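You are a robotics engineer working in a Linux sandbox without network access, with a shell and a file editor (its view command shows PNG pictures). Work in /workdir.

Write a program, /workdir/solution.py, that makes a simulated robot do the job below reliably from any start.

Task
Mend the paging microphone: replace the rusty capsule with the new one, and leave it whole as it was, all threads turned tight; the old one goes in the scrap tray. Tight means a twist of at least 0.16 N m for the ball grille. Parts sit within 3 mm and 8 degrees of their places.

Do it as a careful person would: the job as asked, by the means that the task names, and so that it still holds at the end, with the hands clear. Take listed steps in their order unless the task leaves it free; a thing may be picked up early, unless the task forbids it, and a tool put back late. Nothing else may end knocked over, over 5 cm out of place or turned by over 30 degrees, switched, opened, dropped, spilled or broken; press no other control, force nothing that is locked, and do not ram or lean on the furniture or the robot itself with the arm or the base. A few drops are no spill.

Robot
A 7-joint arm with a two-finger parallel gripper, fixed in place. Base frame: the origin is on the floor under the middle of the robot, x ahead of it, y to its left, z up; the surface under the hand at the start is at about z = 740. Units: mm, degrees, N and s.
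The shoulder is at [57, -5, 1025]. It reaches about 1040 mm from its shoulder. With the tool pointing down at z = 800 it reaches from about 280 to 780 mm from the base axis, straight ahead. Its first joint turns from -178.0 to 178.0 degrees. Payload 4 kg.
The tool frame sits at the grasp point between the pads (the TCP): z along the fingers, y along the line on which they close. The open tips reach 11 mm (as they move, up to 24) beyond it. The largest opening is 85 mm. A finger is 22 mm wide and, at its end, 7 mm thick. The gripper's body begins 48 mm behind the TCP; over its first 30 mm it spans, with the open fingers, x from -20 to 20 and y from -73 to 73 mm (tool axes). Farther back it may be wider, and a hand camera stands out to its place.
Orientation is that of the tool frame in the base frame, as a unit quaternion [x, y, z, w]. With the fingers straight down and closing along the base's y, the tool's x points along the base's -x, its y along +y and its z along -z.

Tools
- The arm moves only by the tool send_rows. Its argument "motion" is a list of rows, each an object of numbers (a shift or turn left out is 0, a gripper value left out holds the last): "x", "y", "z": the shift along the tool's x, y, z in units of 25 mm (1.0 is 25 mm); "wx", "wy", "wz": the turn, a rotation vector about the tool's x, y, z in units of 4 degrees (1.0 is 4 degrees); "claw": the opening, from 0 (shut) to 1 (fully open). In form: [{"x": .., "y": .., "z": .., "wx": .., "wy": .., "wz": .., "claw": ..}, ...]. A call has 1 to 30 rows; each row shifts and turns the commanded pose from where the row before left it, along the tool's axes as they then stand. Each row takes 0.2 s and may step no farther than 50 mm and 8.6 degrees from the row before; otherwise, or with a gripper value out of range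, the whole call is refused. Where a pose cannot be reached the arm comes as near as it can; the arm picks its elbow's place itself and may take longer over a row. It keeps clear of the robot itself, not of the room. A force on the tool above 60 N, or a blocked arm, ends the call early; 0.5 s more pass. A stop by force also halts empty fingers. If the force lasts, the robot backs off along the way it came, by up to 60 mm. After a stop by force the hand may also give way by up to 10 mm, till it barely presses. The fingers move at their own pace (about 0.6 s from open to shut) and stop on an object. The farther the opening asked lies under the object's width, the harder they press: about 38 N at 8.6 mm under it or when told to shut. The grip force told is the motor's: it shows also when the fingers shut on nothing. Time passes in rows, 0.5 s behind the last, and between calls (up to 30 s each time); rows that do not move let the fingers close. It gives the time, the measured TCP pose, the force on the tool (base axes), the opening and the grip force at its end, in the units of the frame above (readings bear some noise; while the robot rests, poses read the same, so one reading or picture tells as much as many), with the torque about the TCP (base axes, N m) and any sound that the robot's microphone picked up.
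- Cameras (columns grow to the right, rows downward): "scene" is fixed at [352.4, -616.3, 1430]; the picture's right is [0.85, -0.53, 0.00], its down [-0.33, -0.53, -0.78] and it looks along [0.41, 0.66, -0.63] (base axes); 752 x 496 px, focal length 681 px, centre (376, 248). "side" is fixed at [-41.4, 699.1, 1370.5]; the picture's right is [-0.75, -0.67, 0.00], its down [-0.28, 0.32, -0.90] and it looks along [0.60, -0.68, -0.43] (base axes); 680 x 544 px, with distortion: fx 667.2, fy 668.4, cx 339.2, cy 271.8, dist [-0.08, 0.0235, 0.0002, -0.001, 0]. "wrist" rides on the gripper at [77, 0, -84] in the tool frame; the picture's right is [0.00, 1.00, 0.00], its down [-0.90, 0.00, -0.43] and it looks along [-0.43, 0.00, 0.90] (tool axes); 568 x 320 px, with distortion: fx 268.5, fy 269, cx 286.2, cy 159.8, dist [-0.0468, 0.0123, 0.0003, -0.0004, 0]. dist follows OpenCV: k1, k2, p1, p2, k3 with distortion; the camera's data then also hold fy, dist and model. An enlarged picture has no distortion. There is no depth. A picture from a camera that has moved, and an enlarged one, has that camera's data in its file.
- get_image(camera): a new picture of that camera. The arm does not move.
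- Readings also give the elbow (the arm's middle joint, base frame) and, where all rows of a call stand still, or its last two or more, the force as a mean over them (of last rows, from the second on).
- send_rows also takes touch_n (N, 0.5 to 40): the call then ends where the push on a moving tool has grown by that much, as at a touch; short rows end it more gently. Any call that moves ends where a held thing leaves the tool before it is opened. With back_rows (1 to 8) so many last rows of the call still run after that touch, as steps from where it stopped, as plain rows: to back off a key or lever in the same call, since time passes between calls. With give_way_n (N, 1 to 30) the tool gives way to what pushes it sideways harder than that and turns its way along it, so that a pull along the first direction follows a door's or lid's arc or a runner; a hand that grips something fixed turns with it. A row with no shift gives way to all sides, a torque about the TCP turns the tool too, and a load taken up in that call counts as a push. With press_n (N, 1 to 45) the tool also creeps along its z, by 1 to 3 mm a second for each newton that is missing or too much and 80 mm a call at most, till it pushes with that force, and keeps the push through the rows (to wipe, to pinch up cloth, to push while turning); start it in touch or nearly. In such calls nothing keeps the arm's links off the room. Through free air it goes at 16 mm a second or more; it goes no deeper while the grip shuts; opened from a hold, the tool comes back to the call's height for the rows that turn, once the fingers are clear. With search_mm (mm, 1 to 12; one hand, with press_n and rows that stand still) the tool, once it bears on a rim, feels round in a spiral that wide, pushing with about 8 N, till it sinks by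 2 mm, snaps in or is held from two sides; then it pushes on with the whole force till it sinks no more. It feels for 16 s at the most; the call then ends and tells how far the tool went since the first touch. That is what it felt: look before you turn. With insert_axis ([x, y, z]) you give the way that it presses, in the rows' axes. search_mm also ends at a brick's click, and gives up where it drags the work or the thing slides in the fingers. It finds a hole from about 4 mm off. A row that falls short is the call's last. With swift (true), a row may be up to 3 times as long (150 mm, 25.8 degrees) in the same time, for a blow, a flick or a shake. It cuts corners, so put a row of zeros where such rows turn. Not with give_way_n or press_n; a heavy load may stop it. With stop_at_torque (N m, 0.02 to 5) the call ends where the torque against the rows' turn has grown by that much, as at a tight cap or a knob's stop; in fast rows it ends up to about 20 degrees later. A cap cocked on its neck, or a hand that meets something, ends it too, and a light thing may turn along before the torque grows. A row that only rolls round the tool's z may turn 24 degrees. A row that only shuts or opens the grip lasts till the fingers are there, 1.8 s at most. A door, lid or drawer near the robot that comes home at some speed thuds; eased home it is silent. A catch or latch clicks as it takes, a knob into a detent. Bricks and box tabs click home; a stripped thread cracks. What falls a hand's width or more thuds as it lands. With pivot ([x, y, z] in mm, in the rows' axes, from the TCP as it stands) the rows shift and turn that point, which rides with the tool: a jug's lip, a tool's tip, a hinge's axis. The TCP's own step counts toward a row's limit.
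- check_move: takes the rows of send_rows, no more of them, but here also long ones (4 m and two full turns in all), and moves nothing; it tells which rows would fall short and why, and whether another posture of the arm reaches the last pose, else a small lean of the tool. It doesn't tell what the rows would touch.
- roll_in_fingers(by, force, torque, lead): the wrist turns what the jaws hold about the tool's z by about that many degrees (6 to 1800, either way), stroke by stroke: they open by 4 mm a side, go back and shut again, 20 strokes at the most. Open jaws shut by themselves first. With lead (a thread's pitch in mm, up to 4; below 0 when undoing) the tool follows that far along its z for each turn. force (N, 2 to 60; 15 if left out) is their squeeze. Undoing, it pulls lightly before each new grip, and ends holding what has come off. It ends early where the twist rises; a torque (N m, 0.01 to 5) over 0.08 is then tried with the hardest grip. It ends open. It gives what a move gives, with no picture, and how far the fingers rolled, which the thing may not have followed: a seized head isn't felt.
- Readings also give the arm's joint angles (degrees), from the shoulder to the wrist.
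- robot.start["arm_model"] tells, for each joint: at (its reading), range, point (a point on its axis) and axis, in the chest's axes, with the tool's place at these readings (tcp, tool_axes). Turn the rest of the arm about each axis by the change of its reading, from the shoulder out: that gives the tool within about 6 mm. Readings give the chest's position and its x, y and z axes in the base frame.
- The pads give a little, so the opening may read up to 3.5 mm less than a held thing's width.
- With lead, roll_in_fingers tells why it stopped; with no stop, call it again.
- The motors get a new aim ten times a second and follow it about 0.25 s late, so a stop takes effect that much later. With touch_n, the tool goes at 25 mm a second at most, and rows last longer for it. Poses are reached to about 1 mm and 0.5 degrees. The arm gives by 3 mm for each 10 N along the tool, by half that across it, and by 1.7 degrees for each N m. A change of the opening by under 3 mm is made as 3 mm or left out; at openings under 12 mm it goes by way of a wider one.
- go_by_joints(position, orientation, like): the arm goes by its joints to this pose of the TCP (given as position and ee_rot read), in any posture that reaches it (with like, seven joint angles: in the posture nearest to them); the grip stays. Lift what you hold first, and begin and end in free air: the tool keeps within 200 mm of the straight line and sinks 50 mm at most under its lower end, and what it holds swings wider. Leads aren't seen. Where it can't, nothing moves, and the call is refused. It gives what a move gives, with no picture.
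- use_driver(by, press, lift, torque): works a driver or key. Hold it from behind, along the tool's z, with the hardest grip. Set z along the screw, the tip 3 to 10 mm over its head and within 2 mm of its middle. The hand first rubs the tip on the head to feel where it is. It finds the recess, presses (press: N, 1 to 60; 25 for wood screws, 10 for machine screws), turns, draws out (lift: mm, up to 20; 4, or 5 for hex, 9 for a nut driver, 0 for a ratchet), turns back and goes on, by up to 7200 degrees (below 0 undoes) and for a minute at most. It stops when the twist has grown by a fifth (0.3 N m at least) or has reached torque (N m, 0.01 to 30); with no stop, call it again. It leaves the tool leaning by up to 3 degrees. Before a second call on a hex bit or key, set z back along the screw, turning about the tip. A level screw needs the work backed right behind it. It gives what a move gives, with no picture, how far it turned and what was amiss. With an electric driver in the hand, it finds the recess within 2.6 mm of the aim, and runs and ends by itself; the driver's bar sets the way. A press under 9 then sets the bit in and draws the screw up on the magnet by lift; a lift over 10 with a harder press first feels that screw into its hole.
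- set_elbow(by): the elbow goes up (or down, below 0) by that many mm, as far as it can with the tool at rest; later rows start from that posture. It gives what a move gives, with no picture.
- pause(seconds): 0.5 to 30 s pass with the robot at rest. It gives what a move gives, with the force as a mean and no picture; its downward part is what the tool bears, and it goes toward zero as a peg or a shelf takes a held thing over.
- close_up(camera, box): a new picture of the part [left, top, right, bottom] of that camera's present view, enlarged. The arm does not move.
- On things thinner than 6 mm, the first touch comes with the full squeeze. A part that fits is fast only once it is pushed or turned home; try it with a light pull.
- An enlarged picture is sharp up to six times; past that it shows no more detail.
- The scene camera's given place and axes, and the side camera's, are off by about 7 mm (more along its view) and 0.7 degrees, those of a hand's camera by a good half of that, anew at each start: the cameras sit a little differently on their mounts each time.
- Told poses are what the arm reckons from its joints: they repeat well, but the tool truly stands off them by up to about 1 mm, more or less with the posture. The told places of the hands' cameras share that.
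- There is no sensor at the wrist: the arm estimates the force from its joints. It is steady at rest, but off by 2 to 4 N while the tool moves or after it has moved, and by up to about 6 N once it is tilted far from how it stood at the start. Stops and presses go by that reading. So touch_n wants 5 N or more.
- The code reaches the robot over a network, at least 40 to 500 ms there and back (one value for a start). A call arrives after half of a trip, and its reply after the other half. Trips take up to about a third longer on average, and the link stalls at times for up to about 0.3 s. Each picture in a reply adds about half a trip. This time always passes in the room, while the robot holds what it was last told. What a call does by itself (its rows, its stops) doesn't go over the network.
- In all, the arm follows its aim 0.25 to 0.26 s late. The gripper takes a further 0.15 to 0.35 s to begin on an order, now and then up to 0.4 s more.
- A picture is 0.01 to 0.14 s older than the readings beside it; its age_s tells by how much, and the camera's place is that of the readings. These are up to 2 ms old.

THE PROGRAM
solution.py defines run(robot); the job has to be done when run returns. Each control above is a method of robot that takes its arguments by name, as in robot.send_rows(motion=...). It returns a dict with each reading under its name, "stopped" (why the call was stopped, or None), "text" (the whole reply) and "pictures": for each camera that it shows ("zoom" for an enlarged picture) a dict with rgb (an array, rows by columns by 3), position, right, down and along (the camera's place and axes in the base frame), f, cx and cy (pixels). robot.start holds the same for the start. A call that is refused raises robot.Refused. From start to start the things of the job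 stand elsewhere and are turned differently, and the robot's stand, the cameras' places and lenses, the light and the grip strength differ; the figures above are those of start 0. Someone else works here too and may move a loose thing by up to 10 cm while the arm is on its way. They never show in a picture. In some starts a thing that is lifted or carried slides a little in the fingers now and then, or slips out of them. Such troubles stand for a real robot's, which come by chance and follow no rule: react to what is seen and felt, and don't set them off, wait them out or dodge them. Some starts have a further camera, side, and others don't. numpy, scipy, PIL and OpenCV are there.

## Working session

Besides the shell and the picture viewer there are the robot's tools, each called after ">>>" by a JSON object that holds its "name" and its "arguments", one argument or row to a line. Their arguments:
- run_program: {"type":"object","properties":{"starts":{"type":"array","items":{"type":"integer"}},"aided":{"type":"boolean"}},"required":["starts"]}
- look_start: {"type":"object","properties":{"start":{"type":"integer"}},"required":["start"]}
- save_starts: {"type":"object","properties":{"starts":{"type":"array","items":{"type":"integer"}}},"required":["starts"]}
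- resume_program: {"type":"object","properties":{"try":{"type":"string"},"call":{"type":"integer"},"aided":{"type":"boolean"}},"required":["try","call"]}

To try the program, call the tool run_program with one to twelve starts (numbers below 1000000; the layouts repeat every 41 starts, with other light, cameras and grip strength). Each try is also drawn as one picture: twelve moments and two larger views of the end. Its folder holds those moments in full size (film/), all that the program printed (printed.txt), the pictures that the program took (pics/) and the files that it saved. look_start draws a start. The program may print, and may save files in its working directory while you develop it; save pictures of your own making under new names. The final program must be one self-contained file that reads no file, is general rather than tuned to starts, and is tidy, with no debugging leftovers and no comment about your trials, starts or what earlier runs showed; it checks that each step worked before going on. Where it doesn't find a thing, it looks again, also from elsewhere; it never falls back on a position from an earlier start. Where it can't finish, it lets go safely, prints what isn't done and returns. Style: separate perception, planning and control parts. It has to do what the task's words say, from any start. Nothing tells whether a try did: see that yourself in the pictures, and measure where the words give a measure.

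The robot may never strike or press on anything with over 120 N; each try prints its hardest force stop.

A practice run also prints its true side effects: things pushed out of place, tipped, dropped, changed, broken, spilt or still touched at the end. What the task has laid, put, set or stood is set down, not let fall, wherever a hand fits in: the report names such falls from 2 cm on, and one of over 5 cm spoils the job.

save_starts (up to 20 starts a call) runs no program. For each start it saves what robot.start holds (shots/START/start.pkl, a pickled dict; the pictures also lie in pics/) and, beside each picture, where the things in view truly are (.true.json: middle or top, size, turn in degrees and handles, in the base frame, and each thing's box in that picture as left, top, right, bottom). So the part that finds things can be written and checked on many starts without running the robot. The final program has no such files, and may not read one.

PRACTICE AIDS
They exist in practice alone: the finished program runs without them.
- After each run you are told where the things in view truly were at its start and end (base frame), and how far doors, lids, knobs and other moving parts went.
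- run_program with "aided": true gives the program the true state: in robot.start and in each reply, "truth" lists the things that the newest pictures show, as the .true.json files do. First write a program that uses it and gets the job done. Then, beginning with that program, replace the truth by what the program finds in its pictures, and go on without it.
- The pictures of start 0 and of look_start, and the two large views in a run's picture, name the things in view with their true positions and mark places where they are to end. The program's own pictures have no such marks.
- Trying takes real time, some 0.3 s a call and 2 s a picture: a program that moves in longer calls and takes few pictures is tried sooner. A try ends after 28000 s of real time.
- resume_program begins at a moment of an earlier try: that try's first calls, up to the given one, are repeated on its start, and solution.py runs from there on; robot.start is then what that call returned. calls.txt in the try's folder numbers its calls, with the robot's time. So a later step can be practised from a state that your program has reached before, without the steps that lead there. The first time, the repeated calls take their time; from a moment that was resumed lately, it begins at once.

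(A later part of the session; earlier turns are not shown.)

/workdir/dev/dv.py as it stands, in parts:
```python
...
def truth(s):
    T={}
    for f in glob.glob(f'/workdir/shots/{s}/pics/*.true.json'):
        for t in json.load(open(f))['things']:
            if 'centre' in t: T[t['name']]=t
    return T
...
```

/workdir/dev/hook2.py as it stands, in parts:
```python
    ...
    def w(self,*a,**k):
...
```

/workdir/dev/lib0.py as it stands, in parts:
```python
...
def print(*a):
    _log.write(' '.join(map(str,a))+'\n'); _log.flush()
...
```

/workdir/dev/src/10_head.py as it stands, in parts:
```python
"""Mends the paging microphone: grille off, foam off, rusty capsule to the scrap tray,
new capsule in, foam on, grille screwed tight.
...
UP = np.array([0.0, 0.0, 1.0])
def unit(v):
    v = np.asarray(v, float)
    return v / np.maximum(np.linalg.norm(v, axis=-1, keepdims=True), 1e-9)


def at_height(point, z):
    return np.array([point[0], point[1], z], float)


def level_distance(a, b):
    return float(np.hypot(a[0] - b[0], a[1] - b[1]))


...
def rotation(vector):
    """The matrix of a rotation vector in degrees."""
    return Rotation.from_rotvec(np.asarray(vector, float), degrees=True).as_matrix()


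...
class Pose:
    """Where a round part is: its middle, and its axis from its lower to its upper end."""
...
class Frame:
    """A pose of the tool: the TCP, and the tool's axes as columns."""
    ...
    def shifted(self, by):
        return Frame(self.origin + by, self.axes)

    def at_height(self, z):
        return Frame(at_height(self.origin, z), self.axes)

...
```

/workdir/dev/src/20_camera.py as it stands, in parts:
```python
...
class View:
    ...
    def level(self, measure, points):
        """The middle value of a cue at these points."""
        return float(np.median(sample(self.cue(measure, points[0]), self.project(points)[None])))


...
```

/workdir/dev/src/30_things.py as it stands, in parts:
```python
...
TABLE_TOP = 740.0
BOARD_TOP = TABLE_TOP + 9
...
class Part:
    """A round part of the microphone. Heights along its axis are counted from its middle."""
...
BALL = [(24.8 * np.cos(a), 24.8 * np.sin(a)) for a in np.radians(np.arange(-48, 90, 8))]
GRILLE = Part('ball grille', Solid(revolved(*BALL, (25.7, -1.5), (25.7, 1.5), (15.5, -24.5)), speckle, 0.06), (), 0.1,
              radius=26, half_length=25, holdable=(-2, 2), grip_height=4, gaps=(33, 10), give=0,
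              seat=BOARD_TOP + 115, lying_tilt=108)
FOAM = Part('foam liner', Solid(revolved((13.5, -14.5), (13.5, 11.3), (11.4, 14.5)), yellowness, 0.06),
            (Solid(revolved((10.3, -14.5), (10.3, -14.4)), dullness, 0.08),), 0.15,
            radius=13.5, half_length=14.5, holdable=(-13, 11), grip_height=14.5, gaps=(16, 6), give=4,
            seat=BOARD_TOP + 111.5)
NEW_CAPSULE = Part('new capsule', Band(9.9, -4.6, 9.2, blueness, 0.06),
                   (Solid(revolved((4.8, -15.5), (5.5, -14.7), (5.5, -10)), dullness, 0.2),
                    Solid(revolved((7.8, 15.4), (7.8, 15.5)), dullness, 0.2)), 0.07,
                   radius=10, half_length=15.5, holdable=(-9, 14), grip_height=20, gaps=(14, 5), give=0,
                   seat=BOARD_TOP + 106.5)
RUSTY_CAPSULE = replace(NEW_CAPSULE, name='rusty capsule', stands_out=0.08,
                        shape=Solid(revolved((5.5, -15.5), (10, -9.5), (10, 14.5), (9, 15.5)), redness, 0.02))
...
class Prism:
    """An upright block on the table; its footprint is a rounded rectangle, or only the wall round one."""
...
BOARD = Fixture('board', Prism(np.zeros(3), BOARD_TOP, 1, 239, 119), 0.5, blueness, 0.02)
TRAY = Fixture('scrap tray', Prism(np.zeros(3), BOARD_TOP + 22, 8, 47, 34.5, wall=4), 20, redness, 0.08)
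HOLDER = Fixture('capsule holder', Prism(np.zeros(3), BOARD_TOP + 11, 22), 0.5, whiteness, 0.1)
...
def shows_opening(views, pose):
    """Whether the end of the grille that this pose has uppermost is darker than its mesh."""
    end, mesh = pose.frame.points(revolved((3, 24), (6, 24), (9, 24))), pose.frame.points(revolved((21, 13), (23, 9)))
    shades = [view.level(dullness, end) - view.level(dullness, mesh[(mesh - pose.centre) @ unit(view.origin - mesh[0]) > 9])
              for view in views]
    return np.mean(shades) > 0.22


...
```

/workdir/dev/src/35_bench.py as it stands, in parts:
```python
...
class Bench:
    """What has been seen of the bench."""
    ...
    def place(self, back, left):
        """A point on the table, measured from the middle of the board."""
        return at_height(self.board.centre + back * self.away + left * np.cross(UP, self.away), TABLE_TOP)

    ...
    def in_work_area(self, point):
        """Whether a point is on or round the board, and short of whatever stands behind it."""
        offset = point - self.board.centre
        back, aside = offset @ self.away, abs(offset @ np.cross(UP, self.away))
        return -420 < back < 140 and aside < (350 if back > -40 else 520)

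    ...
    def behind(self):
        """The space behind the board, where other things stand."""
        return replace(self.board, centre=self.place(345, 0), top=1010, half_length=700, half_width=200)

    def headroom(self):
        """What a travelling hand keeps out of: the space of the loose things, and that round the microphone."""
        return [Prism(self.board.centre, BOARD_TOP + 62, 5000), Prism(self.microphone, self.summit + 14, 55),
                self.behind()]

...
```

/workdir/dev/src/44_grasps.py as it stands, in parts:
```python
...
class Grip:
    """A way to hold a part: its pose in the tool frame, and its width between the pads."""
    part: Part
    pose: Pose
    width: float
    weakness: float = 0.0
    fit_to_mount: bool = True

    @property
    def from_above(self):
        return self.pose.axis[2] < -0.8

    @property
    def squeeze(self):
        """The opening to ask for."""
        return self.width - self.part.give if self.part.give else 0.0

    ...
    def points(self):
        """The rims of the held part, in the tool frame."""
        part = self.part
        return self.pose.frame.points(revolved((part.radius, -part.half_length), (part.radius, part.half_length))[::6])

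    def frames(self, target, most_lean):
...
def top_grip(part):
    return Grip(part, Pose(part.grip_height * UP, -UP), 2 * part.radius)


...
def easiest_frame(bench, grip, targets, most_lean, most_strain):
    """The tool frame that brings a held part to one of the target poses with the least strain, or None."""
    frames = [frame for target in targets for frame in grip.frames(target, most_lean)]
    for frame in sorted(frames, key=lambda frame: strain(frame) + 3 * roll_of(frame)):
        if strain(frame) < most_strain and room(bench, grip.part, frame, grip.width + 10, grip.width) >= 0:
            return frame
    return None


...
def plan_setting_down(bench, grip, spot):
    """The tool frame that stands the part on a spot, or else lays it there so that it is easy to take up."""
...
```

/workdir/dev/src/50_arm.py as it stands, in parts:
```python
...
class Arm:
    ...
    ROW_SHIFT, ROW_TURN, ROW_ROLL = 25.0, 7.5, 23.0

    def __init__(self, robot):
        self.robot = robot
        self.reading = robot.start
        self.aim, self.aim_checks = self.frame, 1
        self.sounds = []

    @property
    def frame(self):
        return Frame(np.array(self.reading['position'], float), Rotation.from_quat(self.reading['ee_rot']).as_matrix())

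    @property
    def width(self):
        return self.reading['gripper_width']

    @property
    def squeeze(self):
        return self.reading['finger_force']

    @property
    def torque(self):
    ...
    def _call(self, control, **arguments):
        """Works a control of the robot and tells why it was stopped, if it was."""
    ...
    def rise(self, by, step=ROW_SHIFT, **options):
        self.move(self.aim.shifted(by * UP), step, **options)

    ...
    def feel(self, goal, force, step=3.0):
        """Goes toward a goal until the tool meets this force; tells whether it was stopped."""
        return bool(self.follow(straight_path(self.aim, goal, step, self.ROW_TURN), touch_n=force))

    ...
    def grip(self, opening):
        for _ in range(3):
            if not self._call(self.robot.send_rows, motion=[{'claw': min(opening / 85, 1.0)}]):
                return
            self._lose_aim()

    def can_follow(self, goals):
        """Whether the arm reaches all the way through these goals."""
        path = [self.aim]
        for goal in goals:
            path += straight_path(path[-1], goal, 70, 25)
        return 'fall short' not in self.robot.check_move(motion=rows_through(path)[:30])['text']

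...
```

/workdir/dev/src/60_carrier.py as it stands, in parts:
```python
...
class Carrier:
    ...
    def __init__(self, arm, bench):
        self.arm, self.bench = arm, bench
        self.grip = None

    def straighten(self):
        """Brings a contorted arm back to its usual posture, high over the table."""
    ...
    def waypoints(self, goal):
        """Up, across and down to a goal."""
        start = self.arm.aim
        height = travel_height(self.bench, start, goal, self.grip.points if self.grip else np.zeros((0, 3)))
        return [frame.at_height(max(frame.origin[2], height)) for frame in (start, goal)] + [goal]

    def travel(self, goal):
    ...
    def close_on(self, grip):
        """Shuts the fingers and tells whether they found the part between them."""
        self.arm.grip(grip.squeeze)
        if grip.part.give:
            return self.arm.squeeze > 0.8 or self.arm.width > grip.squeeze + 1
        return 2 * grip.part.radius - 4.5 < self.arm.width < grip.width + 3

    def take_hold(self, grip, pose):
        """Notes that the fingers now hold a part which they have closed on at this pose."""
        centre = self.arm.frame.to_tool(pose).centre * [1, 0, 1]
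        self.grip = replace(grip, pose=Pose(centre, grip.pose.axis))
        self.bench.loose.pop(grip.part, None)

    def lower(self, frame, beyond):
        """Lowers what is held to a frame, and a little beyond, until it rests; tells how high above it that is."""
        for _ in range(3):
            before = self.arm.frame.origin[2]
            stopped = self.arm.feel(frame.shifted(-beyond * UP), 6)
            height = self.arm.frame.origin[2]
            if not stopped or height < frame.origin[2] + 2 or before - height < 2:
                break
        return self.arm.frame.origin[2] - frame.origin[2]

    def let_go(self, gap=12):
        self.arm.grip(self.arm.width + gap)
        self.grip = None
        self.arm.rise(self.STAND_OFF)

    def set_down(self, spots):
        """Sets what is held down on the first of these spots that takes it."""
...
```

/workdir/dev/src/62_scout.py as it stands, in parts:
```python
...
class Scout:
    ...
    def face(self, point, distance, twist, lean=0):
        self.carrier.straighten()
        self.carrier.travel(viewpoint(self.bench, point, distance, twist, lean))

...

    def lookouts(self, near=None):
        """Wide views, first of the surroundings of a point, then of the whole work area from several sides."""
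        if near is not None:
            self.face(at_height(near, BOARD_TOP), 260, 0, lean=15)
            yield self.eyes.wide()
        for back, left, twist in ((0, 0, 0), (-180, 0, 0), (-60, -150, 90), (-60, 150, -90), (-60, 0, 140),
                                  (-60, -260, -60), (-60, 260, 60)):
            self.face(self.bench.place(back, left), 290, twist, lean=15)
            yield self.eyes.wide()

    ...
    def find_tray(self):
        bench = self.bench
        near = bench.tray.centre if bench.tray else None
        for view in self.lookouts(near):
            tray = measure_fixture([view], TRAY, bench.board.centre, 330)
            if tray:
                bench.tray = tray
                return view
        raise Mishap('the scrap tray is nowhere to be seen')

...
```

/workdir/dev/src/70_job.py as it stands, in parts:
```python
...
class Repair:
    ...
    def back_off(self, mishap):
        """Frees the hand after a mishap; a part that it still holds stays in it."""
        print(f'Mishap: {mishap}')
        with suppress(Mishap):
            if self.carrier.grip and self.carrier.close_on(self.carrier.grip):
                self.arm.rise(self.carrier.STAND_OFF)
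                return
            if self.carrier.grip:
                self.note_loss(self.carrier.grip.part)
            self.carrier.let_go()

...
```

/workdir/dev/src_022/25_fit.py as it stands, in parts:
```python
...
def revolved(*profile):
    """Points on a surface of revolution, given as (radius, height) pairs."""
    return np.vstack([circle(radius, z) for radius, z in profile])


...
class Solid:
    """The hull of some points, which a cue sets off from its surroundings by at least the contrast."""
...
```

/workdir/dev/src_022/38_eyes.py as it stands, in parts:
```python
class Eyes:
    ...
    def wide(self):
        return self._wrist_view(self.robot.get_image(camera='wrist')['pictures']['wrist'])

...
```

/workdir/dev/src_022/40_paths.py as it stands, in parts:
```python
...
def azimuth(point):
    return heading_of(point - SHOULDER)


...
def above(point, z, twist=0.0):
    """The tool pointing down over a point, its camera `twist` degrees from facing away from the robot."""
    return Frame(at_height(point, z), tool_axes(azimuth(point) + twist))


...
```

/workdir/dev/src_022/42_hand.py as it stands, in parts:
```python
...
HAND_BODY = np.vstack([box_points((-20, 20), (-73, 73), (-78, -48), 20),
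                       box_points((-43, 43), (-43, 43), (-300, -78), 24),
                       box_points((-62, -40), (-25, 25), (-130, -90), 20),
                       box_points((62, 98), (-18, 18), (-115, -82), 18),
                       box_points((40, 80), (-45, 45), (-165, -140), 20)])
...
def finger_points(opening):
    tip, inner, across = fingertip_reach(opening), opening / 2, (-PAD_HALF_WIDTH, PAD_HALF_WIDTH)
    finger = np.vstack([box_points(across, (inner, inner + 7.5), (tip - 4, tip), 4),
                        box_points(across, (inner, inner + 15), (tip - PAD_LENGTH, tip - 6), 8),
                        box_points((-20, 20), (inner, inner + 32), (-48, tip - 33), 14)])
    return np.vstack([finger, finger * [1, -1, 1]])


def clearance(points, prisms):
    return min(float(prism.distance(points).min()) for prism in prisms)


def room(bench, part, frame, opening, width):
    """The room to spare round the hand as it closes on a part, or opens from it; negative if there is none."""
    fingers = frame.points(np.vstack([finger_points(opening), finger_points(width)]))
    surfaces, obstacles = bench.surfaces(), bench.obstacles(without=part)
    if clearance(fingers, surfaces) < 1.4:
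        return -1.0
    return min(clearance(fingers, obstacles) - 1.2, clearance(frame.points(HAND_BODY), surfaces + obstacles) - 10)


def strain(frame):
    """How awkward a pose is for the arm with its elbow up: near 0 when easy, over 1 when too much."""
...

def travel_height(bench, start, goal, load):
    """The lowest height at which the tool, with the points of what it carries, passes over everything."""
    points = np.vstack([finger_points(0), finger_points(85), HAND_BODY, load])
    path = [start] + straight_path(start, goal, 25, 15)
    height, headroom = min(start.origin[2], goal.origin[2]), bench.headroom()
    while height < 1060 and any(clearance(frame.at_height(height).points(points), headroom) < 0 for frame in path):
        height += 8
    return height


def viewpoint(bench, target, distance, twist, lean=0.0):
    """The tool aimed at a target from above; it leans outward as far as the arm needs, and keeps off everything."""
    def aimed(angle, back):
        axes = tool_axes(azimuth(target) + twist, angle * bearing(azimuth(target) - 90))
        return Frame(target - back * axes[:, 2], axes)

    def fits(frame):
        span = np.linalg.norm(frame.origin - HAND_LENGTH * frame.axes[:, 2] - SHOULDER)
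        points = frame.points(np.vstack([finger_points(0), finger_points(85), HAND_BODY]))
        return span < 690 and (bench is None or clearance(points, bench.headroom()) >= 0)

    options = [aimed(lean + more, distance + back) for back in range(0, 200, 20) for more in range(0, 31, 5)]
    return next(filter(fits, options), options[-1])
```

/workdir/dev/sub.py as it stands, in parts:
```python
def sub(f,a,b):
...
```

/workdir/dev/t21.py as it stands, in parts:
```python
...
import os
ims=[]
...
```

```bash
cd /workdir; cp -r dev/src dev/src_025; cat > dev/ed.py <<'EOF'
from sub import sub
# --- grille ---
sub('30_things.py','''GRILLE = Part('ball grille', Solid(revolved(*BALL, (25.7, -1.5), (25.7, 1.5), (15.5, -24.5)), speckle, 0.06), (), 0.1,
              radius=26,''','''GRILLE = Part('ball grille', Solid(revolved(*BALL, (25.7, -1.5), (25.7, 1.5), (15.5, -24.5)), speckle, 0.06, play=0.5),
              (), 0.1, radius=26,''')
sub('30_things.py','''    end, mesh = pose.frame.points(revolved((3, 24), (6, 24), (9, 24))), pose.frame.points(revolved((21, 13), (23, 9)))
    shades = [view.level(dullness, end) - view.level(dullness, mesh[(mesh - pose.centre) @ unit(view.origin - mesh[0]) > 9])
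              for view in views]
    return np.mean(shades) > 0.22
''','''    end = pose.frame.points(revolved((3, 24), (6, 24), (9, 24)))
    mesh = pose.frame.points(revolved((21, 13), (23, 9)))
    shades = []
    for view in views:
        facing = (mesh - pose.centre) @ unit(view.origin - pose.centre) > 9
        shades.append(view.level(dullness, end) - view.level(dullness, mesh[facing]))
    return np.mean(shades) > 0.22
''')
# --- bench ---
sub('35_bench.py','''    @property
    def summit(self):''','''    @property
    def left(self):
        return np.cross(UP, self.away)

    @property
    def summit(self):''')
sub('35_bench.py','left * np.cross(UP, self.away), TABLE_TOP)','left * self.left, TABLE_TOP)')
sub('35_bench.py','abs(offset @ np.cross(UP, self.away))','abs(offset @ self.left)')
sub('35_bench.py','''        return [Prism(self.board.centre, BOARD_TOP + 62, 5000), Prism(self.microphone, self.summit + 14, 55),
                self.behind()]''','''        girth = 55 if GRILLE in self.stack else 40
        return [Prism(self.board.centre, BOARD_TOP + 62, 5000), Prism(self.microphone, self.summit + 14, girth),
                self.behind()]''')
# --- room, routes ---
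sub('42_hand.py','''    if clearance(fingers, surfaces) < 1.4:
        return -1.0
    return min(clearance(fingers, obstacles) - 1.2, clearance(frame.points(HAND_BODY), surfaces + obstacles) - 10)
''','''    under = clearance(fingers, surfaces) - 1.4
    around = min(clearance(fingers, obstacles) - 1.2, clearance(frame.points(HAND_BODY), surfaces + obstacles) - 10)
    return around if under >= 0 else min(under, around)
''')
sub('42_hand.py','''def clearance(points, prisms):''','''EMPTY_HAND = np.vstack([finger_points(0), finger_points(85), HAND_BODY])


def clearance(points, prisms):''')
sub('42_hand.py','''def travel_height(bench, start, goal, load):
    """The lowest height at which the tool, with the points of what it carries, passes over everything."""
    points = np.vstack([finger_points(0), finger_points(85), HAND_BODY, load])
    path''','''def travel_height(bench, start, goal, points):
    """The lowest height at which the tool passes over everything with these points of it."""
    path''')
sub('42_hand.py','''    return height


def viewpoint''','''    return height


def route(bench, stations, points):
    """Waypoints that lead up, across and down from each station to the next."""
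    waypoints = []
    for start, goal in zip(stations, stations[1:]):
        height = travel_height(bench, start, goal, points)
        waypoints += [frame.at_height(max(frame.origin[2], height)) for frame in (start, goal)] + [goal]
    return waypoints


def low_stations(bench, start, goal, points):
    """Stations that keep a carried part low: it rises to the neck, or sinks from it, right beside the microphone."""
    microphone = bench.microphone
    inner, outer = sorted((start, goal), key=lambda frame: level_distance(frame.origin, microphone))
    if level_distance(inner.origin, microphone) > 60 or level_distance(outer.origin, microphone) < 130:
        return [start, goal]
    spot = microphone + np.copysign(105, bench.left @ (outer.origin - microphone)) * bench.left
    beside = Frame(spot, rotation((azimuth(spot) - azimuth(inner.origin)) * UP) @ inner.axes)
    beside = beside.at_height(travel_height(bench, beside, beside, points))
    return [start, beside, goal] if strain(beside) < max(1, 1.5 * strain(inner)) else [start, goal]


def viewpoint''')
sub('42_hand.py','''        points = frame.points(np.vstack([finger_points(0), finger_points(85), HAND_BODY]))
        return span < 690 and (bench is None or clearance(points, bench.headroom()) >= 0)''','''        return span < 690 and (bench is None or clearance(frame.points(EMPTY_HAND), bench.headroom()) >= 0)''')
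# --- grips ---
sub('44_grasps.py','''    fit_to_mount: bool = True
''','''    fit_to_mount: bool = True
    leeway: float = 0.0         # once the part is in the hand, it may sit so far off the pose that was planned for
''')
sub('44_grasps.py','''        """The rims of the held part, in the tool frame."""
        part = self.part
        return self.pose.frame.points(revolved((part.radius, -part.half_length), (part.radius, part.half_length))[::6])
''','''        """Points of the hand and of the rims of the held part, in the tool frame."""
        rims = revolved((self.part.radius, -self.part.half_length), (self.part.radius, self.part.half_length))
        return np.vstack([finger_points(self.width), HAND_BODY, self.pose.frame.points(rims[::6])])
''')
sub('44_grasps.py','''        if strain(frame) < most_strain and room(bench, grip.part, frame, grip.width + 10, grip.width) >= 0:
            return frame''','''        is_easy = strain(frame) < most_strain + grip.leeway / 5
        if is_easy and room(bench, grip.part, frame, grip.width + 10, grip.width) >= -grip.leeway:
            return frame''')
# --- arm ---
sub('50_arm.py','''    def can_follow(self, goals):''','''    def wait(self, seconds):
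        self._call(self.robot.pause, seconds=seconds)

    def can_follow(self, goals):''')
# --- carrier ---
sub('60_carrier.py','''        """Up, across and down to a goal."""
        start = self.arm.aim
        height = travel_height(self.bench, start, goal, self.grip.points if self.grip else np.zeros((0, 3)))
        return [frame.at_height(max(frame.origin[2], height)) for frame in (start, goal)] + [goal]
''','''        if self.grip is None:
            return route(self.bench, [self.arm.aim, goal], EMPTY_HAND)
        points = self.grip.points
        return route(self.bench, low_stations(self.bench, self.arm.aim, goal, points), points)
''')
sub('60_carrier.py','''        if grip.part.give:
            return''','''        if grip.part.give:
            self.arm.wait(1.5)
            return''')
sub('60_carrier.py','pose=Pose(centre, grip.pose.axis))','pose=Pose(centre, grip.pose.axis), leeway=2)')
sub('60_carrier.py','''        """Lowers what is held to a frame, and a little beyond, until it rests; tells how high above it that is."""
        for _ in range(3):
            before = self.arm.frame.origin[2]
            stopped = self.arm.feel(frame.shifted(-beyond * UP), 6)
            height = self.arm.frame.origin[2]
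            if not stopped or height < frame.origin[2] + 2 or before - height < 2:
                break
        return self.arm.frame.origin[2] - frame.origin[2]
''','''        """Lowers what is held to a frame, and a little beyond, until it rests; tells how high above it that is.

        The force reading wanders, so a stop short of the frame counts only if a firmer touch gets no further.
        """
        height = np.inf
        for force in (6, 9, 9, 9, 9):
            stopped = self.arm.feel(frame.shifted(-beyond * UP), force)
            before, height = height, self.arm.frame.origin[2] - frame.origin[2]
            if not stopped or height < 2 or before - height < 2:
                break
        return height

    def lift_clear(self):
        self.arm.rise(np.clip(1000 - self.arm.aim.origin[2], 0, self.STAND_OFF))
''')
sub('60_carrier.py','''        self.grip = None
        self.arm.rise(self.STAND_OFF)
''','''        self.grip = None
        self.lift_clear()
''')
sub('70_job.py','''                self.arm.rise(self.carrier.STAND_OFF)
                return''','''                self.carrier.lift_clear()
                return''')
sub('70_job.py','''        self.arm.rise(self.carrier.STAND_OFF)
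        self.arm.grip(50)''','''        self.carrier.lift_clear()
        self.arm.grip(50)''')
# --- tray ---
sub('62_scout.py','''    def lookouts(self, near=None):
        """Wide views, first of the surroundings of a point, then of the whole work area from several sides."""
        if near is not None:
            self.face(at_height(near, BOARD_TOP), 260, 0, lean=15)
            yield self.eyes.wide()
''','''    def lookouts(self, near=None, distances=(260,)):
        """Wide views, first of the surroundings of a point, then of the whole work area from several sides."""
        for distance in distances if near is not None else ():
            self.face(at_height(near, BOARD_TOP), distance, 0, lean=15 if distance > 200 else 0)
            yield self.eyes.wide()
''')
sub('62_scout.py','for view in self.lookouts(near):\n            tray','for view in self.lookouts(near, distances=(120, 260)):\n            tray')
EOF
cd dev; python3 ed.py; cd ..; dev/build.sh hook; python3 dev/t21.py | cut -c1-170 | tail -8; cat dev/t18.py | head -30
```

```text
1937 solution.py
40 025_start107 [497.0, -45.0, 764.0] 180 2 1 (array([-0.18,  0.85,  1.  ]), 177, 94, [0.82, 0.74])
44 025_start107 [498.0, -42.0, 764.0] 180 2 2 (array([-0.61,  1.57,  1.  ]), 177, 94, [0.77, 0.6])
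48 025_start109 [577.0, -1.0, 764.0] 108 2 3 (array([ 0.68, -0.96, -0.69]), 108, 4, [0.63, 0.72])
52 025_start109 [548.0, 0.0, 764.0] 108 2 1 (array([-0.25, -1.65, -1.67]), 105, -112, [0.6, 0.68])
56 025_start109 [547.0, -3.0, 764.0] 0 2 1 (array([ 0.86, -0.96,  1.  ]), 0, 0, [0.72, 0.78])
56 025_start109 [501.0, -63.0, 764.0] 0 2 1 (array([ 0.8 , -0.64,  1.  ]), 0, 0, [0.65, 0.62])
56 025_start110 [585.0, 40.0, 764.0] 142 2 2 (array([-1.01,  1.92, -0.53]), 144, 73, [0.57, 0.54])
60 025_start111 [476.0, 4.0, 764.0] 143 2 1 (array([1.46, 1.04, 0.47]), 144, -5, [0.64, 0.75])
exec(open('/workdir/dev/dv.py').read())
import time
for mic in ([535,-70],[635,-170],[735,-270],[735,-70]):
    g=np.array([*mic,749.]); B=Bench(replace(BOARD.form,centre=g+[47,0,0],heading=90),g,replace(TRAY.form,centre=g+[5,170,0],heading=90),replace(HOLDER.form,centre=g+[5,-150,0]),stack=[NEW_CAPSULE,FOAM])
    for tilt in (109,142,180):
      out=[]
      for h in range(0,360,60):
        pose=Pose(at_height(g+[-120,60,0],765),rotation(tilt*bearing(h+90))@UP); seq=[]; t0=time.time()
        for k in range(5):
            G=plan_grasps(B,GRILLE,pose)
            if not G: seq.append('X'); break
            q=G[0]
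            if q.grip.fit_to_mount: break
            fr=next(f for f in (plan_setting_down(B,q.grip,s) for s in parking_spots(B,GRILLE)) if f); pose=fr.to_base(q.grip.pose)
            seq.append(f'{lean_of(q.frame):.0f}/{strain(q.frame):.1f}>{lean_of(fr):.0f}/{strain(fr):.1f}')
        out.append(' '.join(seq))
      print(mic,tilt,' | '.join(out),f'{time.time()-t0:.1f}s')
```

```bash
cd /workdir; cat > dev/t23.py <<'EOF'
exec(open('/workdir/dev/dv.py').read())
import os
mics=sorted({tuple(truth(int(s))['paging microphone']['centre'][:2]) for s in os.listdir('/workdir/shots') if 'paging microphone' in truth(int(s))})
print(mics)
for mic in mics:
    g=np.array([*mic,749.]); B=Bench(replace(BOARD.form,centre=g+[47,0,0],heading=90),g,replace(TRAY.form,centre=g+[5,170,0],heading=90),replace(HOLDER.form,centre=g+[5,-150,0]),stack=[NEW_CAPSULE,FOAM])
    out=[]
    for part,z,tw,spot,st in ((GRILLE,945,-150,B.place(-185,120),[RUSTY_CAPSULE,FOAM]),(FOAM,920,0,B.place(-185,-120),[RUSTY_CAPSULE]),(RUSTY_CAPSULE,915,0,B.tray.centre,[])):
        B.stack=st; grip=top_grip(part); a=above(g,z,tw); b=plan_setting_down(B,grip,spot).shifted(32*UP)
        if part is RUSTY_CAPSULE: b=viewpoint(B,at_height(spot,BOARD_TOP),120,0)
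        S=low_stations(B,a,b,grip.points); W=route(B,S,grip.points)
        out.append(f"{len(S)} "+' '.join(f'{w.origin[2]:.0f}' for w in W)+f' s{strain(S[1]):.1f}/{strain(a):.1f}')
    print(mic,' | '.join(out))
EOF
python3 dev/t23.py
```

```text
[(535.0, -220.0), (535.0, -170.0), (535.0, -70.0), (585.0, -270.0), (585.0, -170.0), (585.0, -120.0), (635.0, -120.0), (685.0, -220.0), (685.0, -170.0), (685.0, -120.0)]
(535.0, -220.0) 3 945 925 845 845 841 801 s1.5/1.5 | 3 920 917 845 845 841 801 s0.0/0.0 | 3 915 901 853 853 869 869 s0.0/0.0
(535.0, -170.0) 3 945 925 845 845 841 801 s1.5/1.5 | 3 920 917 845 845 841 801 s0.0/0.0 | 3 915 901 853 853 869 869 s0.0/0.0
(535.0, -70.0) 3 945 925 845 845 841 801 s1.5/1.5 | 3 920 917 845 845 841 801 s0.0/0.0 | 3 915 901 853 853 869 869 s0.0/0.0
(585.0, -270.0) 3 945 925 845 845 841 801 s1.5/1.5 | 3 920 917 845 845 841 801 s0.1/0.0 | 3 915 901 853 853 869 869 s0.0/0.0
(585.0, -170.0) 3 945 925 845 845 841 801 s1.5/1.5 | 3 920 917 845 845 841 801 s0.0/0.0 | 3 915 901 853 853 869 869 s0.0/0.0
(585.0, -120.0) 3 945 925 845 845 841 801 s1.5/1.5 | 3 920 917 845 845 841 801 s0.0/0.0 | 3 915 901 853 853 869 869 s0.0/0.0
(635.0, -120.0) 3 945 925 845 845 841 801 s1.5/1.5 | 3 920 917 845 845 841 801 s0.0/0.0 | 3 915 901 853 853 869 869 s0.0/0.0
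(685.0, -220.0) 3 945 925 845 845 841 801 s1.6/2.1 | 3 920 917 845 845 841 801 s1.0/0.5 | 3 915 901 853 853 869 869 s0.1/0.4
(685.0, -170.0) 3 945 925 845 845 841 801 s1.5/1.9 | 3 920 917 845 845 841 801 s0.5/0.3 | 3 915 901 853 853 869 869 s0.0/0.2
(685.0, -120.0) 3 945 925 845 845 841 801 s1.5/1.7 | 3 920 917 845 845 841 801 s0.2/0.2 | 3 915 901 853 853 869 869 s0.0/0.2
```

>>> {"name": "run_program", "arguments": {
  "starts": [113,114,115,116,117,118,119,120,121,123,124,145],
  "aided": true
}}

```text
start 113: the program ran to its end; ended at 577 s after 315 calls; force stops 0; side effects: none; picture: runs/026_start113/film.png
truly, at the start (base frame, mm): new capsule middle [695.0, -408.0, 759.0], turned 85.0 degrees; ball grille middle [685.0, -220.0, 863.0], turned -90.0 degrees; scrap tray top [690.0, -50.0, 753.0], turned -90.0 degrees; scrap tray middle [690.0, -50.0, 760.0], turned -90.0 degrees
truly, at the end (base frame, mm): new capsule middle [685.0, -220.0, 855.0], turned 76.0 degrees; ball grille middle [685.0, -220.0, 863.0], turned -45.0 degrees; rusty capsule middle [689.0, -50.0, 768.0], turned -71.0 degrees; scrap tray top [690.0, -50.0, 753.0], turned -90.0 degrees; paging microphone middle [685.0, -220.0, 797.0], turned -90.0 degrees; microphone board middle [730.0, -220.0, 744.0], turned -90.0 degrees; capsule holder middle [690.0, -370.0, 754.0], turned -90.0 degrees; scrap tray middle [690.0, -50.0, 760.0], turned -90.0 degrees
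The microphone is mended.

start 114: the program ran to its end; ended at 569 s after 305 calls; force stops 0; side effects: none; picture: runs/026_start114/film.png
truly, at the start (base frame, mm): new capsule middle [540.0, -314.0, 759.0], turned -75.0 degrees; ball grille middle [535.0, -220.0, 863.0], turned -90.0 degrees; scrap tray top [540.0, -50.0, 753.0], turned -90.0 degrees
truly, at the end (base frame, mm): new capsule middle [537.0, -220.0, 855.0], turned 81.0 degrees; ball grille middle [537.0, -221.0, 863.0], turned -108.0 degrees; rusty capsule middle [539.0, -51.0, 768.0], turned -75.0 degrees; scrap tray top [541.0, -50.0, 753.0], turned -90.0 degrees; paging microphone middle [537.0, -221.0, 797.0], turned -90.0 degrees; microphone board middle [581.0, -220.0, 744.0], turned -90.0 degrees; capsule holder middle [541.0, -370.0, 754.0], turned -90.0 degrees; scrap tray middle [541.0, -50.0, 760.0], turned -90.0 degrees
The microphone is mended.

start 115: the program ran to its end; ended at 531 s after 325 calls; force stops 0; side effects: none; picture: runs/026_start115/film.png
truly, at the start (base frame, mm): new capsule middle [686.0, -470.0, 755.0], turned -91.0 degrees; ball grille middle [685.0, -220.0, 863.0], turned -90.0 degrees; scrap tray top [690.0, -50.0, 753.0], turned -90.0 degrees
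truly, at the end (base frame, mm): new capsule middle [685.0, -220.0, 855.0], turned 152.0 degrees; ball grille middle [685.0, -220.0, 863.0], turned -46.0 degrees; rusty capsule middle [689.0, -50.0, 768.0], turned -70.0 degrees; scrap tray top [690.0, -50.0, 753.0], turned -90.0 degrees; paging microphone middle [685.0, -220.0, 797.0], turned -90.0 degrees; microphone board middle [730.0, -220.0, 744.0], turned -90.0 degrees; capsule holder middle [690.0, -370.0, 754.0], turned -90.0 degrees; scrap tray middle [690.0, -50.0, 760.0], turned -90.0 degrees
Mishap: stopped in row 1: the held thing left the tool; the commanded pose is now the measured one
The microphone is mended.

start 116: the program ran to its end; ended at 501 s after 261 calls; force stops 0; side effects: none; picture: runs/026_start116/film.png
truly, at the start (base frame, mm): new capsule middle [597.0, -357.0, 759.0], turned 87.0 degrees; ball grille middle [585.0, -170.0, 863.0], turned -90.0 degrees; scrap tray top [590.0, 0.0, 753.0], turned -90.0 degrees; paging microphone middle [585.0, -170.0, 797.0], turned -90.0 degrees; scrap tray middle [590.0, 0.0, 760.0], turned -90.0 degrees; microphone board middle [630.0, -170.0, 744.0], turned -90.0 degrees; capsule holder middle [590.0, -320.0, 754.0], turned -90.0 degrees
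truly, at the end (base frame, mm): new capsule middle [584.0, -170.0, 855.0], turned -130.0 degrees; ball grille middle [584.0, -170.0, 863.0], turned -30.0 degrees; rusty capsule middle [588.0, 1.0, 768.0], turned -75.0 degrees; scrap tray top [590.0, 0.0, 753.0], turned -90.0 degrees; paging microphone middle [584.0, -170.0, 797.0], turned -90.0 degrees; microphone board middle [630.0, -170.0, 744.0], turned -90.0 degrees; capsule holder middle [590.0, -320.0, 754.0], turned -90.0 degrees; scrap tray middle [590.0, 0.0, 760.0], turned -90.0 degrees
The microphone is mended.

start 117: the program ran to its end; ended at 748 s after 435 calls; force stops 0; side effects: none; picture: runs/026_start117/film.png
truly, at the start (base frame, mm): new capsule middle [686.0, -395.0, 759.0], turned 106.0 degrees; ball grille middle [685.0, -170.0, 863.0], turned -90.0 degrees; scrap tray top [690.0, 0.0, 753.0], turned -90.0 degrees; paging microphone middle [685.0, -170.0, 797.0], turned -90.0 degrees
truly, at the end (base frame, mm): new capsule middle [686.0, -170.0, 855.0], turned 86.0 degrees; ball grille middle [686.0, -170.0, 863.0], turned -44.0 degrees; rusty capsule middle [690.0, 0.0, 768.0], turned -78.0 degrees; scrap tray top [690.0, 0.0, 753.0], turned -90.0 degrees; paging microphone middle [686.0, -170.0, 797.0], turned -90.0 degrees; microphone board middle [730.0, -170.0, 744.0], turned -90.0 degrees; capsule holder middle [690.0, -320.0, 754.0], turned -90.0 degrees; scrap tray middle [690.0, 0.0, 760.0], turned -90.0 degrees
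The microphone is mended.

start 118: the program ran to its end; ended at 571 s after 302 calls; force stops 0; side effects: none; picture: runs/026_start118/film.png
truly, at the start (base frame, mm): new capsule middle [609.0, -525.0, 750.0], turned -78.0 degrees; ball grille middle [585.0, -270.0, 863.0], turned -90.0 degrees; scrap tray top [590.0, -100.0, 753.0], turned -90.0 degrees; paging microphone middle [585.0, -270.0, 797.0], turned -90.0 degrees
truly, at the end (base frame, mm): new capsule middle [585.0, -270.0, 855.0], turned -38.0 degrees; ball grille middle [585.0, -270.0, 863.0], turned -56.0 degrees; rusty capsule middle [590.0, -101.0, 768.0], turned -72.0 degrees; scrap tray top [590.0, -100.0, 753.0], turned -90.0 degrees; paging microphone middle [585.0, -270.0, 797.0], turned -90.0 degrees; microphone board middle [630.0, -270.0, 744.0], turned -90.0 degrees; capsule holder middle [590.0, -420.0, 754.0], turned -90.0 degrees; scrap tray middle [590.0, -100.0, 760.0], turned -90.0 degrees
The microphone is mended.

start 119: the program ran to its end; ended at 578 s after 358 calls; force stops 0; side effects: none; picture: runs/026_start119/film.png
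truly, at the start (base frame, mm): new capsule middle [654.0, -221.0, 759.0], turned -83.0 degrees; ball grille middle [635.0, -120.0, 863.0], turned -90.0 degrees; scrap tray top [640.0, 50.0, 753.0], turned -90.0 degrees; scrap tray middle [640.0, 50.0, 760.0], turned -90.0 degrees; paging microphone middle [635.0, -120.0, 797.0], turned -90.0 degrees; microphone board middle [680.0, -120.0, 744.0], turned -90.0 degrees; capsule holder middle [640.0, -270.0, 754.0], turned -90.0 degrees
truly, at the end (base frame, mm): new capsule middle [636.0, -120.0, 855.0], turned -125.0 degrees; ball grille middle [636.0, -120.0, 863.0], turned -161.0 degrees; rusty capsule middle [639.0, 50.0, 768.0], turned -78.0 degrees; scrap tray top [640.0, 50.0, 753.0], turned -90.0 degrees; paging microphone middle [636.0, -120.0, 797.0], turned -90.0 degrees; microphone board middle [680.0, -120.0, 744.0], turned -90.0 degrees; capsule holder middle [641.0, -270.0, 754.0], turned -90.0 degrees; scrap tray middle [640.0, 50.0, 760.0], turned -90.0 degrees
The microphone is mended.

start 120: the program ran to its end; ended at 537 s after 315 calls; force stops 0; side effects: none; picture: runs/026_start120/film.png
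truly, at the start (base frame, mm): new capsule middle [649.0, -418.0, 759.0], turned 45.0 degrees; ball grille middle [635.0, -220.0, 863.0], turned -90.0 degrees; scrap tray top [640.0, -50.0, 753.0], turned -90.0 degrees; scrap tray middle [640.0, -50.0, 760.0], turned -90.0 degrees
truly, at the end (base frame, mm): new capsule middle [634.0, -220.0, 855.0], turned -108.0 degrees; ball grille middle [634.0, -220.0, 863.0], turned -40.0 degrees; rusty capsule middle [638.0, -51.0, 768.0], turned -79.0 degrees; scrap tray top [640.0, -50.0, 753.0], turned -90.0 degrees; paging microphone middle [634.0, -220.0, 797.0], turned -90.0 degrees; microphone board middle [680.0, -220.0, 744.0], turned -90.0 degrees; capsule holder middle [640.0, -370.0, 754.0], turned -90.0 degrees; scrap tray middle [640.0, -50.0, 760.0], turned -90.0 degrees
Mishap: stopped in row 5: the held thing left the tool; the commanded pose is now the measured one
Mishap: the foam liner has been moved
The microphone is mended.

start 121: the program ran to its end; ended at 521 s after 282 calls; force stops 0; side effects: none; picture: runs/026_start121/film.png
truly, at the start (base frame, mm): new capsule middle [587.0, -350.0, 759.0], turned -169.0 degrees; ball grille middle [585.0, -120.0, 863.0], turned -90.0 degrees; scrap tray top [590.0, 50.0, 753.0], turned -90.0 degrees; capsule holder middle [590.0, -270.0, 754.0], turned -90.0 degrees
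truly, at the end (base frame, mm): new capsule middle [586.0, -120.0, 855.0], turned 82.0 degrees; ball grille middle [586.0, -120.0, 863.0], turned 32.0 degrees; rusty capsule middle [589.0, 51.0, 768.0], turned -69.0 degrees; scrap tray top [590.0, 50.0, 753.0], turned -90.0 degrees; paging microphone middle [586.0, -120.0, 797.0], turned -90.0 degrees; microphone board middle [630.0, -120.0, 744.0], turned -90.0 degrees; capsule holder middle [590.0, -270.0, 754.0], turned -90.0 degrees; scrap tray middle [590.0, 50.0, 760.0], turned -90.0 degrees
The microphone is mended.

start 123: the program ran to its end; ended at 504 s after 272 calls; force stops 0; side effects: none; picture: runs/026_start123/film.png
truly, at the start (base frame, mm): new capsule middle [696.0, -209.0, 759.0], turned 106.0 degrees; ball grille middle [685.0, -120.0, 863.0], turned -90.0 degrees; scrap tray top [690.0, 50.0, 753.0], turned -90.0 degrees; scrap tray middle [690.0, 50.0, 760.0], turned -90.0 degrees
truly, at the end (base frame, mm): new capsule middle [684.0, -121.0, 855.0], turned -138.0 degrees; ball grille middle [684.0, -121.0, 863.0], turned -29.0 degrees; rusty capsule middle [688.0, 49.0, 768.0], turned -79.0 degrees; scrap tray top [690.0, 50.0, 753.0], turned -90.0 degrees; paging microphone middle [684.0, -121.0, 797.0], turned -90.0 degrees; microphone board middle [730.0, -120.0, 744.0], turned -90.0 degrees; capsule holder middle [690.0, -270.0, 754.0], turned -90.0 degrees; scrap tray middle [690.0, 50.0, 760.0], turned -90.0 degrees
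The microphone is mended.

start 124: the program ran to its end; ended at 680 s after 420 calls; force stops 0; side effects: none; picture: runs/026_start124/film.png
truly, at the start (base frame, mm): new capsule middle [586.0, 16.0, 759.0], turned -128.0 degrees; ball grille middle [585.0, -70.0, 863.0], turned -90.0 degrees; scrap tray top [590.0, 100.0, 753.0], turned -90.0 degrees; paging microphone middle [585.0, -70.0, 797.0], turned -90.0 degrees; scrap tray middle [590.0, 100.0, 760.0], turned -90.0 degrees; microphone board middle [630.0, -70.0, 744.0], turned -90.0 degrees; capsule holder middle [590.0, -220.0, 754.0], turned -90.0 degrees
truly, at the end (base frame, mm): new capsule middle [584.0, -70.0, 855.0], turned 170.0 degrees; ball grille middle [584.0, -70.0, 863.0], turned -38.0 degrees; rusty capsule middle [588.0, 101.0, 768.0], turned -70.0 degrees; scrap tray top [590.0, 100.0, 753.0], turned -90.0 degrees; paging microphone middle [584.0, -70.0, 797.0], turned -90.0 degrees; microphone board middle [630.0, -70.0, 744.0], turned -90.0 degrees; capsule holder middle [590.0, -220.0, 754.0], turned -90.0 degrees; scrap tray middle [590.0, 100.0, 760.0], turned -90.0 degrees
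Mishap: stopped in row 4: the held thing left the tool; the commanded pose is now the measured one
Mishap: the new capsule did not go into its socket
Mishap: the foam liner did not slide over the capsule
The microphone is mended.

start 145: the program ran to its end; ended at 447 s after 276 calls; force stops 0; side effects: none; picture: runs/026_start145/film.png
truly, at the start (base frame, mm): new capsule middle [590.0, -320.0, 769.0], turned -90.0 degrees; ball grille middle [585.0, -170.0, 863.0], turned -90.0 degrees; scrap tray top [590.0, 0.0, 753.0], turned -90.0 degrees; capsule holder middle [590.0, -320.0, 754.0], turned -90.0 degrees
truly, at the end (base frame, mm): new capsule middle [585.0, -171.0, 855.0], turned -70.0 degrees; ball grille middle [585.0, -171.0, 863.0], turned -40.0 degrees; rusty capsule middle [589.0, -1.0, 768.0], turned -72.0 degrees; scrap tray top [590.0, 0.0, 753.0], turned -90.0 degrees; paging microphone middle [585.0, -171.0, 797.0], turned -90.0 degrees; microphone board middle [630.0, -170.0, 744.0], turned -90.0 degrees; capsule holder middle [590.0, -320.0, 754.0], turned -90.0 degrees; scrap tray middle [590.0, 0.0, 760.0], turned -90.0 degrees
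The microphone is mended.
```

```bash
cd /workdir; dev/lg.sh 026 | cut -c1-330
```

```text
== 026_start113 >off >off >off >capsule (sl130 le40 tw-60 ro0.00 op34) >capsule (sl60 le29 tw72 ro0.00 op34) >press >foam >grille low3.2 T0.16 T0.11 T0.21 T0.21 T0.28 T0.28 T0.76 | mic  685. -220.  797. -90.0
== 026_start114 >off >off >off >capsule (sl110 le20 tw-49 ro0.00 op34) >capsule (sl60 le30 tw72 ro0.00 op34) 
   # inhand new capsule [ 3.8 0. 22.7] [-0.87 0. -0.5 ] slide [-0.1 0.1 3. ] tilt 0 6 low7.5 >press >foam LT >grille low5.0 T0.04 T0.03 T0.34 | mic  537. -221.  797. -90.0
== 026_start115 >off 
   # inhand ball grille [0. 0. 4.] [-0. -0. -1.] slide [ 0.4 -0.2 1. ] tilt 0 7 >off >off >capsule (sl130 le18 tw-47 ro0.16 op34) >capsule (sl60 le30 tw-71 ro0.00 op34) 
   !! MISHAP in find_microphone stopped in row 1: the held thing left the tool; the commanded pose is now the measured one >capsule 
   # examine new capsule [ 558.3 -202.1 759. ] -> None (sl60 le29 tw-85 ro0.00 op34) >press >foam >grille low3.9 T0.66 | mic  685. -220.  797. -90.0
== 026_start116 >off >off 
   # inhand foam liner [ 0. 0. 14.5] [-0. -0. -1.] slide [ 0.9 -1.7 -4. ] tilt 0 0 low-3.5 >off >capsule (sl75 le16 tw125 ro0.00 op34) >press >foam >grille low3.2 T0.31 | mic  584. -170.  797. -90.0
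== 026_start117 >off >off 
   # inhand foam liner [ 0. 0. 14.5] [-0. -0. -1.] slide [ 0.2 -0.6 -3. ] tilt 0 0 low-3.3 >off >capsule (sl110 le20 tw-27 ro0.00 op34) >capsule (sl60 le30 tw-72 ro0.00 op34) low4.4 >press >foam LT >off 
   # inhand foam liner [ 0. 0. 14.5] [-0. -0. -1.] slide [ 4.3 -0.1 1.3] tilt 0 19 low4.6 >foam LT >off 
   # inhand foam liner [ 0. 0. 14.5] [-0. -0. -1.] slide [2.2 0. 2.2] tilt 0 10 low3.8 >press >foam >grille low6.9 T0.17 T0.21 T0.12 T0.17 T0.31 | mic  686. -170.  797. -90.0
== 026_start118 >off >off >off >capsule (sl90E le30 tw-34 ro0.00 op36) >capsule (sl60 le30 tw73 ro0.00 op34) low3.8 >press >foam LT >grille low5.8 T0.3 T0.22 T0.27 T0.54 | mic  585. -270.  797. -90.0
== 026_start119 >off >off >off >capsule (sl90 le0 tw-63 ro0.00 op34) >capsule (sl60 le30 tw72 ro0.00 op34) >press >foam LT >off 
   # inhand foam liner [ 0. 0. 14.5] [-0. -0. -1.] slide [ 3.4 -0.3 0.8] tilt 0 19 low3.9 >foam >grille low4.1 T0.28 T0.31 | mic  636. -120.  797. -90.0
== 026_start120 >off 
   # inhand ball grille [0. 0. 4.] [-0. -0. -1.] slide [-1. -0.3 0.2] tilt 0 5 >off >off >capsule (sl40 le50 tw58 ro0.00 op34) 
   !! MISHAP in fit_capsule stopped in row 5: the held thing left the tool; the commanded pose is now the measured one >capsule (sl40 le50 tw55 ro0.00 op34) >press >foam 
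   !! MISHAP in look_again the foam liner has been moved >foam 
   # examine foam liner [ 495.4 -339.3 754.5] -> None >grille low3.2 T0.02 T0.32 | mic  634. -220.  797. -90.0
== 026_start121 >off 
   # inhand ball grille [0. 0. 4.] [-0. -0. -1.] slide [ 0.2 -0.3 0.3] tilt 0 6 >off 
   # inhand foam liner [ 0. 0. 14.5] [-0. -0. -1.] slide [-0.2 -0.2 -2.9] tilt 0 0 low-4.6 >off 
   # inhand rusty capsule [ 0. 0. 20.] [-0. -0. -1.] slide [-0.4 -1.3 13.5] tilt 0 2 low13.9 >capsule (sl75 le15 tw-121 ro0.00 op34) >press >foam LT >grille 
   # inhand ball grille [0.3 0. 4.2] [-0. -0. -1.] slide [-0.3 0.6 -0.4] tilt 0 7 low34.3 T0.25 T0.23 T0.31 | mic  586. -120.  797. -90.0
== 026_start123 >off >off >off >capsule (sl75 le18 tw132 ro0.17 op34) >press >foam LT >grille T0.25 T0.26 T0.3 T0.77 | mic  684. -121.  797. -90.0
== 026_start124 >off >off >off 
   # inhand rusty capsule [ 0. 0. 20.] [-0. -0. -1.] slide [ 0.5 -0.4 3. ] tilt 0 1 low3.1 >capsule (sl90E le0 tw115 ro0.00 op49) >capsule (sl75 le18 tw56 ro0.17 op34) 
   !! MISHAP in fit_capsule stopped in row 4: the held thing left the tool; the commanded pose is now the measured one >capsule 
   # examine new capsule [445.7 -82.6 759. ] -> [460.7 -86.5 753.2] tilt92 h-132 err[0.7 0.5 3.2] ttilt90 (sl75 le19 tw61 ro0.17 op34) 
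   # again new capsule [460.6 -86.9 753.2] tilt92 h-133 err[0.6 0.1 3.2] ttilt90 d [-0.1 -0.4 0. ] 
   # inhand new capsule [ 5. 0. 19.2] [-0.97 0. -0.26] slide [-1.4 0.2 5.1] tilt 0 0 low5.9 
   !! MISHAP in fit_capsule the new capsule did not go into its socket 
   # inhand new capsule [ 5. 0. 19.2] [-0.97 0. -0.26] slide [-3.7 -0.3 8.2] tilt 90 82 low7.4 >capsule (sl75 le15 tw70 ro0.00 op34) low4.9 >press >foam LT low17.5 
   !! MISHAP in fit_foam the foam liner did not slide over the capsule 
   # inhand foam liner [ 0.3 0. 14.4] [-0. -0. -1.] slide [ 0.9 -0.5 -7.2] tilt 0 6 low-4.6 >foam >grille low7.3 T0.03 T0.28 T0.57 | mic 584. -70. 797. -90.0
== 026_start145 >off 
   # inhand ball grille [0. 0. 4.] [-0. -0. -1.] slide [-0.5 -0.4 2.9] tilt 0 0 >off >off >capsule >press >foam LT >grille low3.4 T0.21 T0.18 T0.26 T0.25 T0.34 | mic  585. -171.  797. -90.0
```

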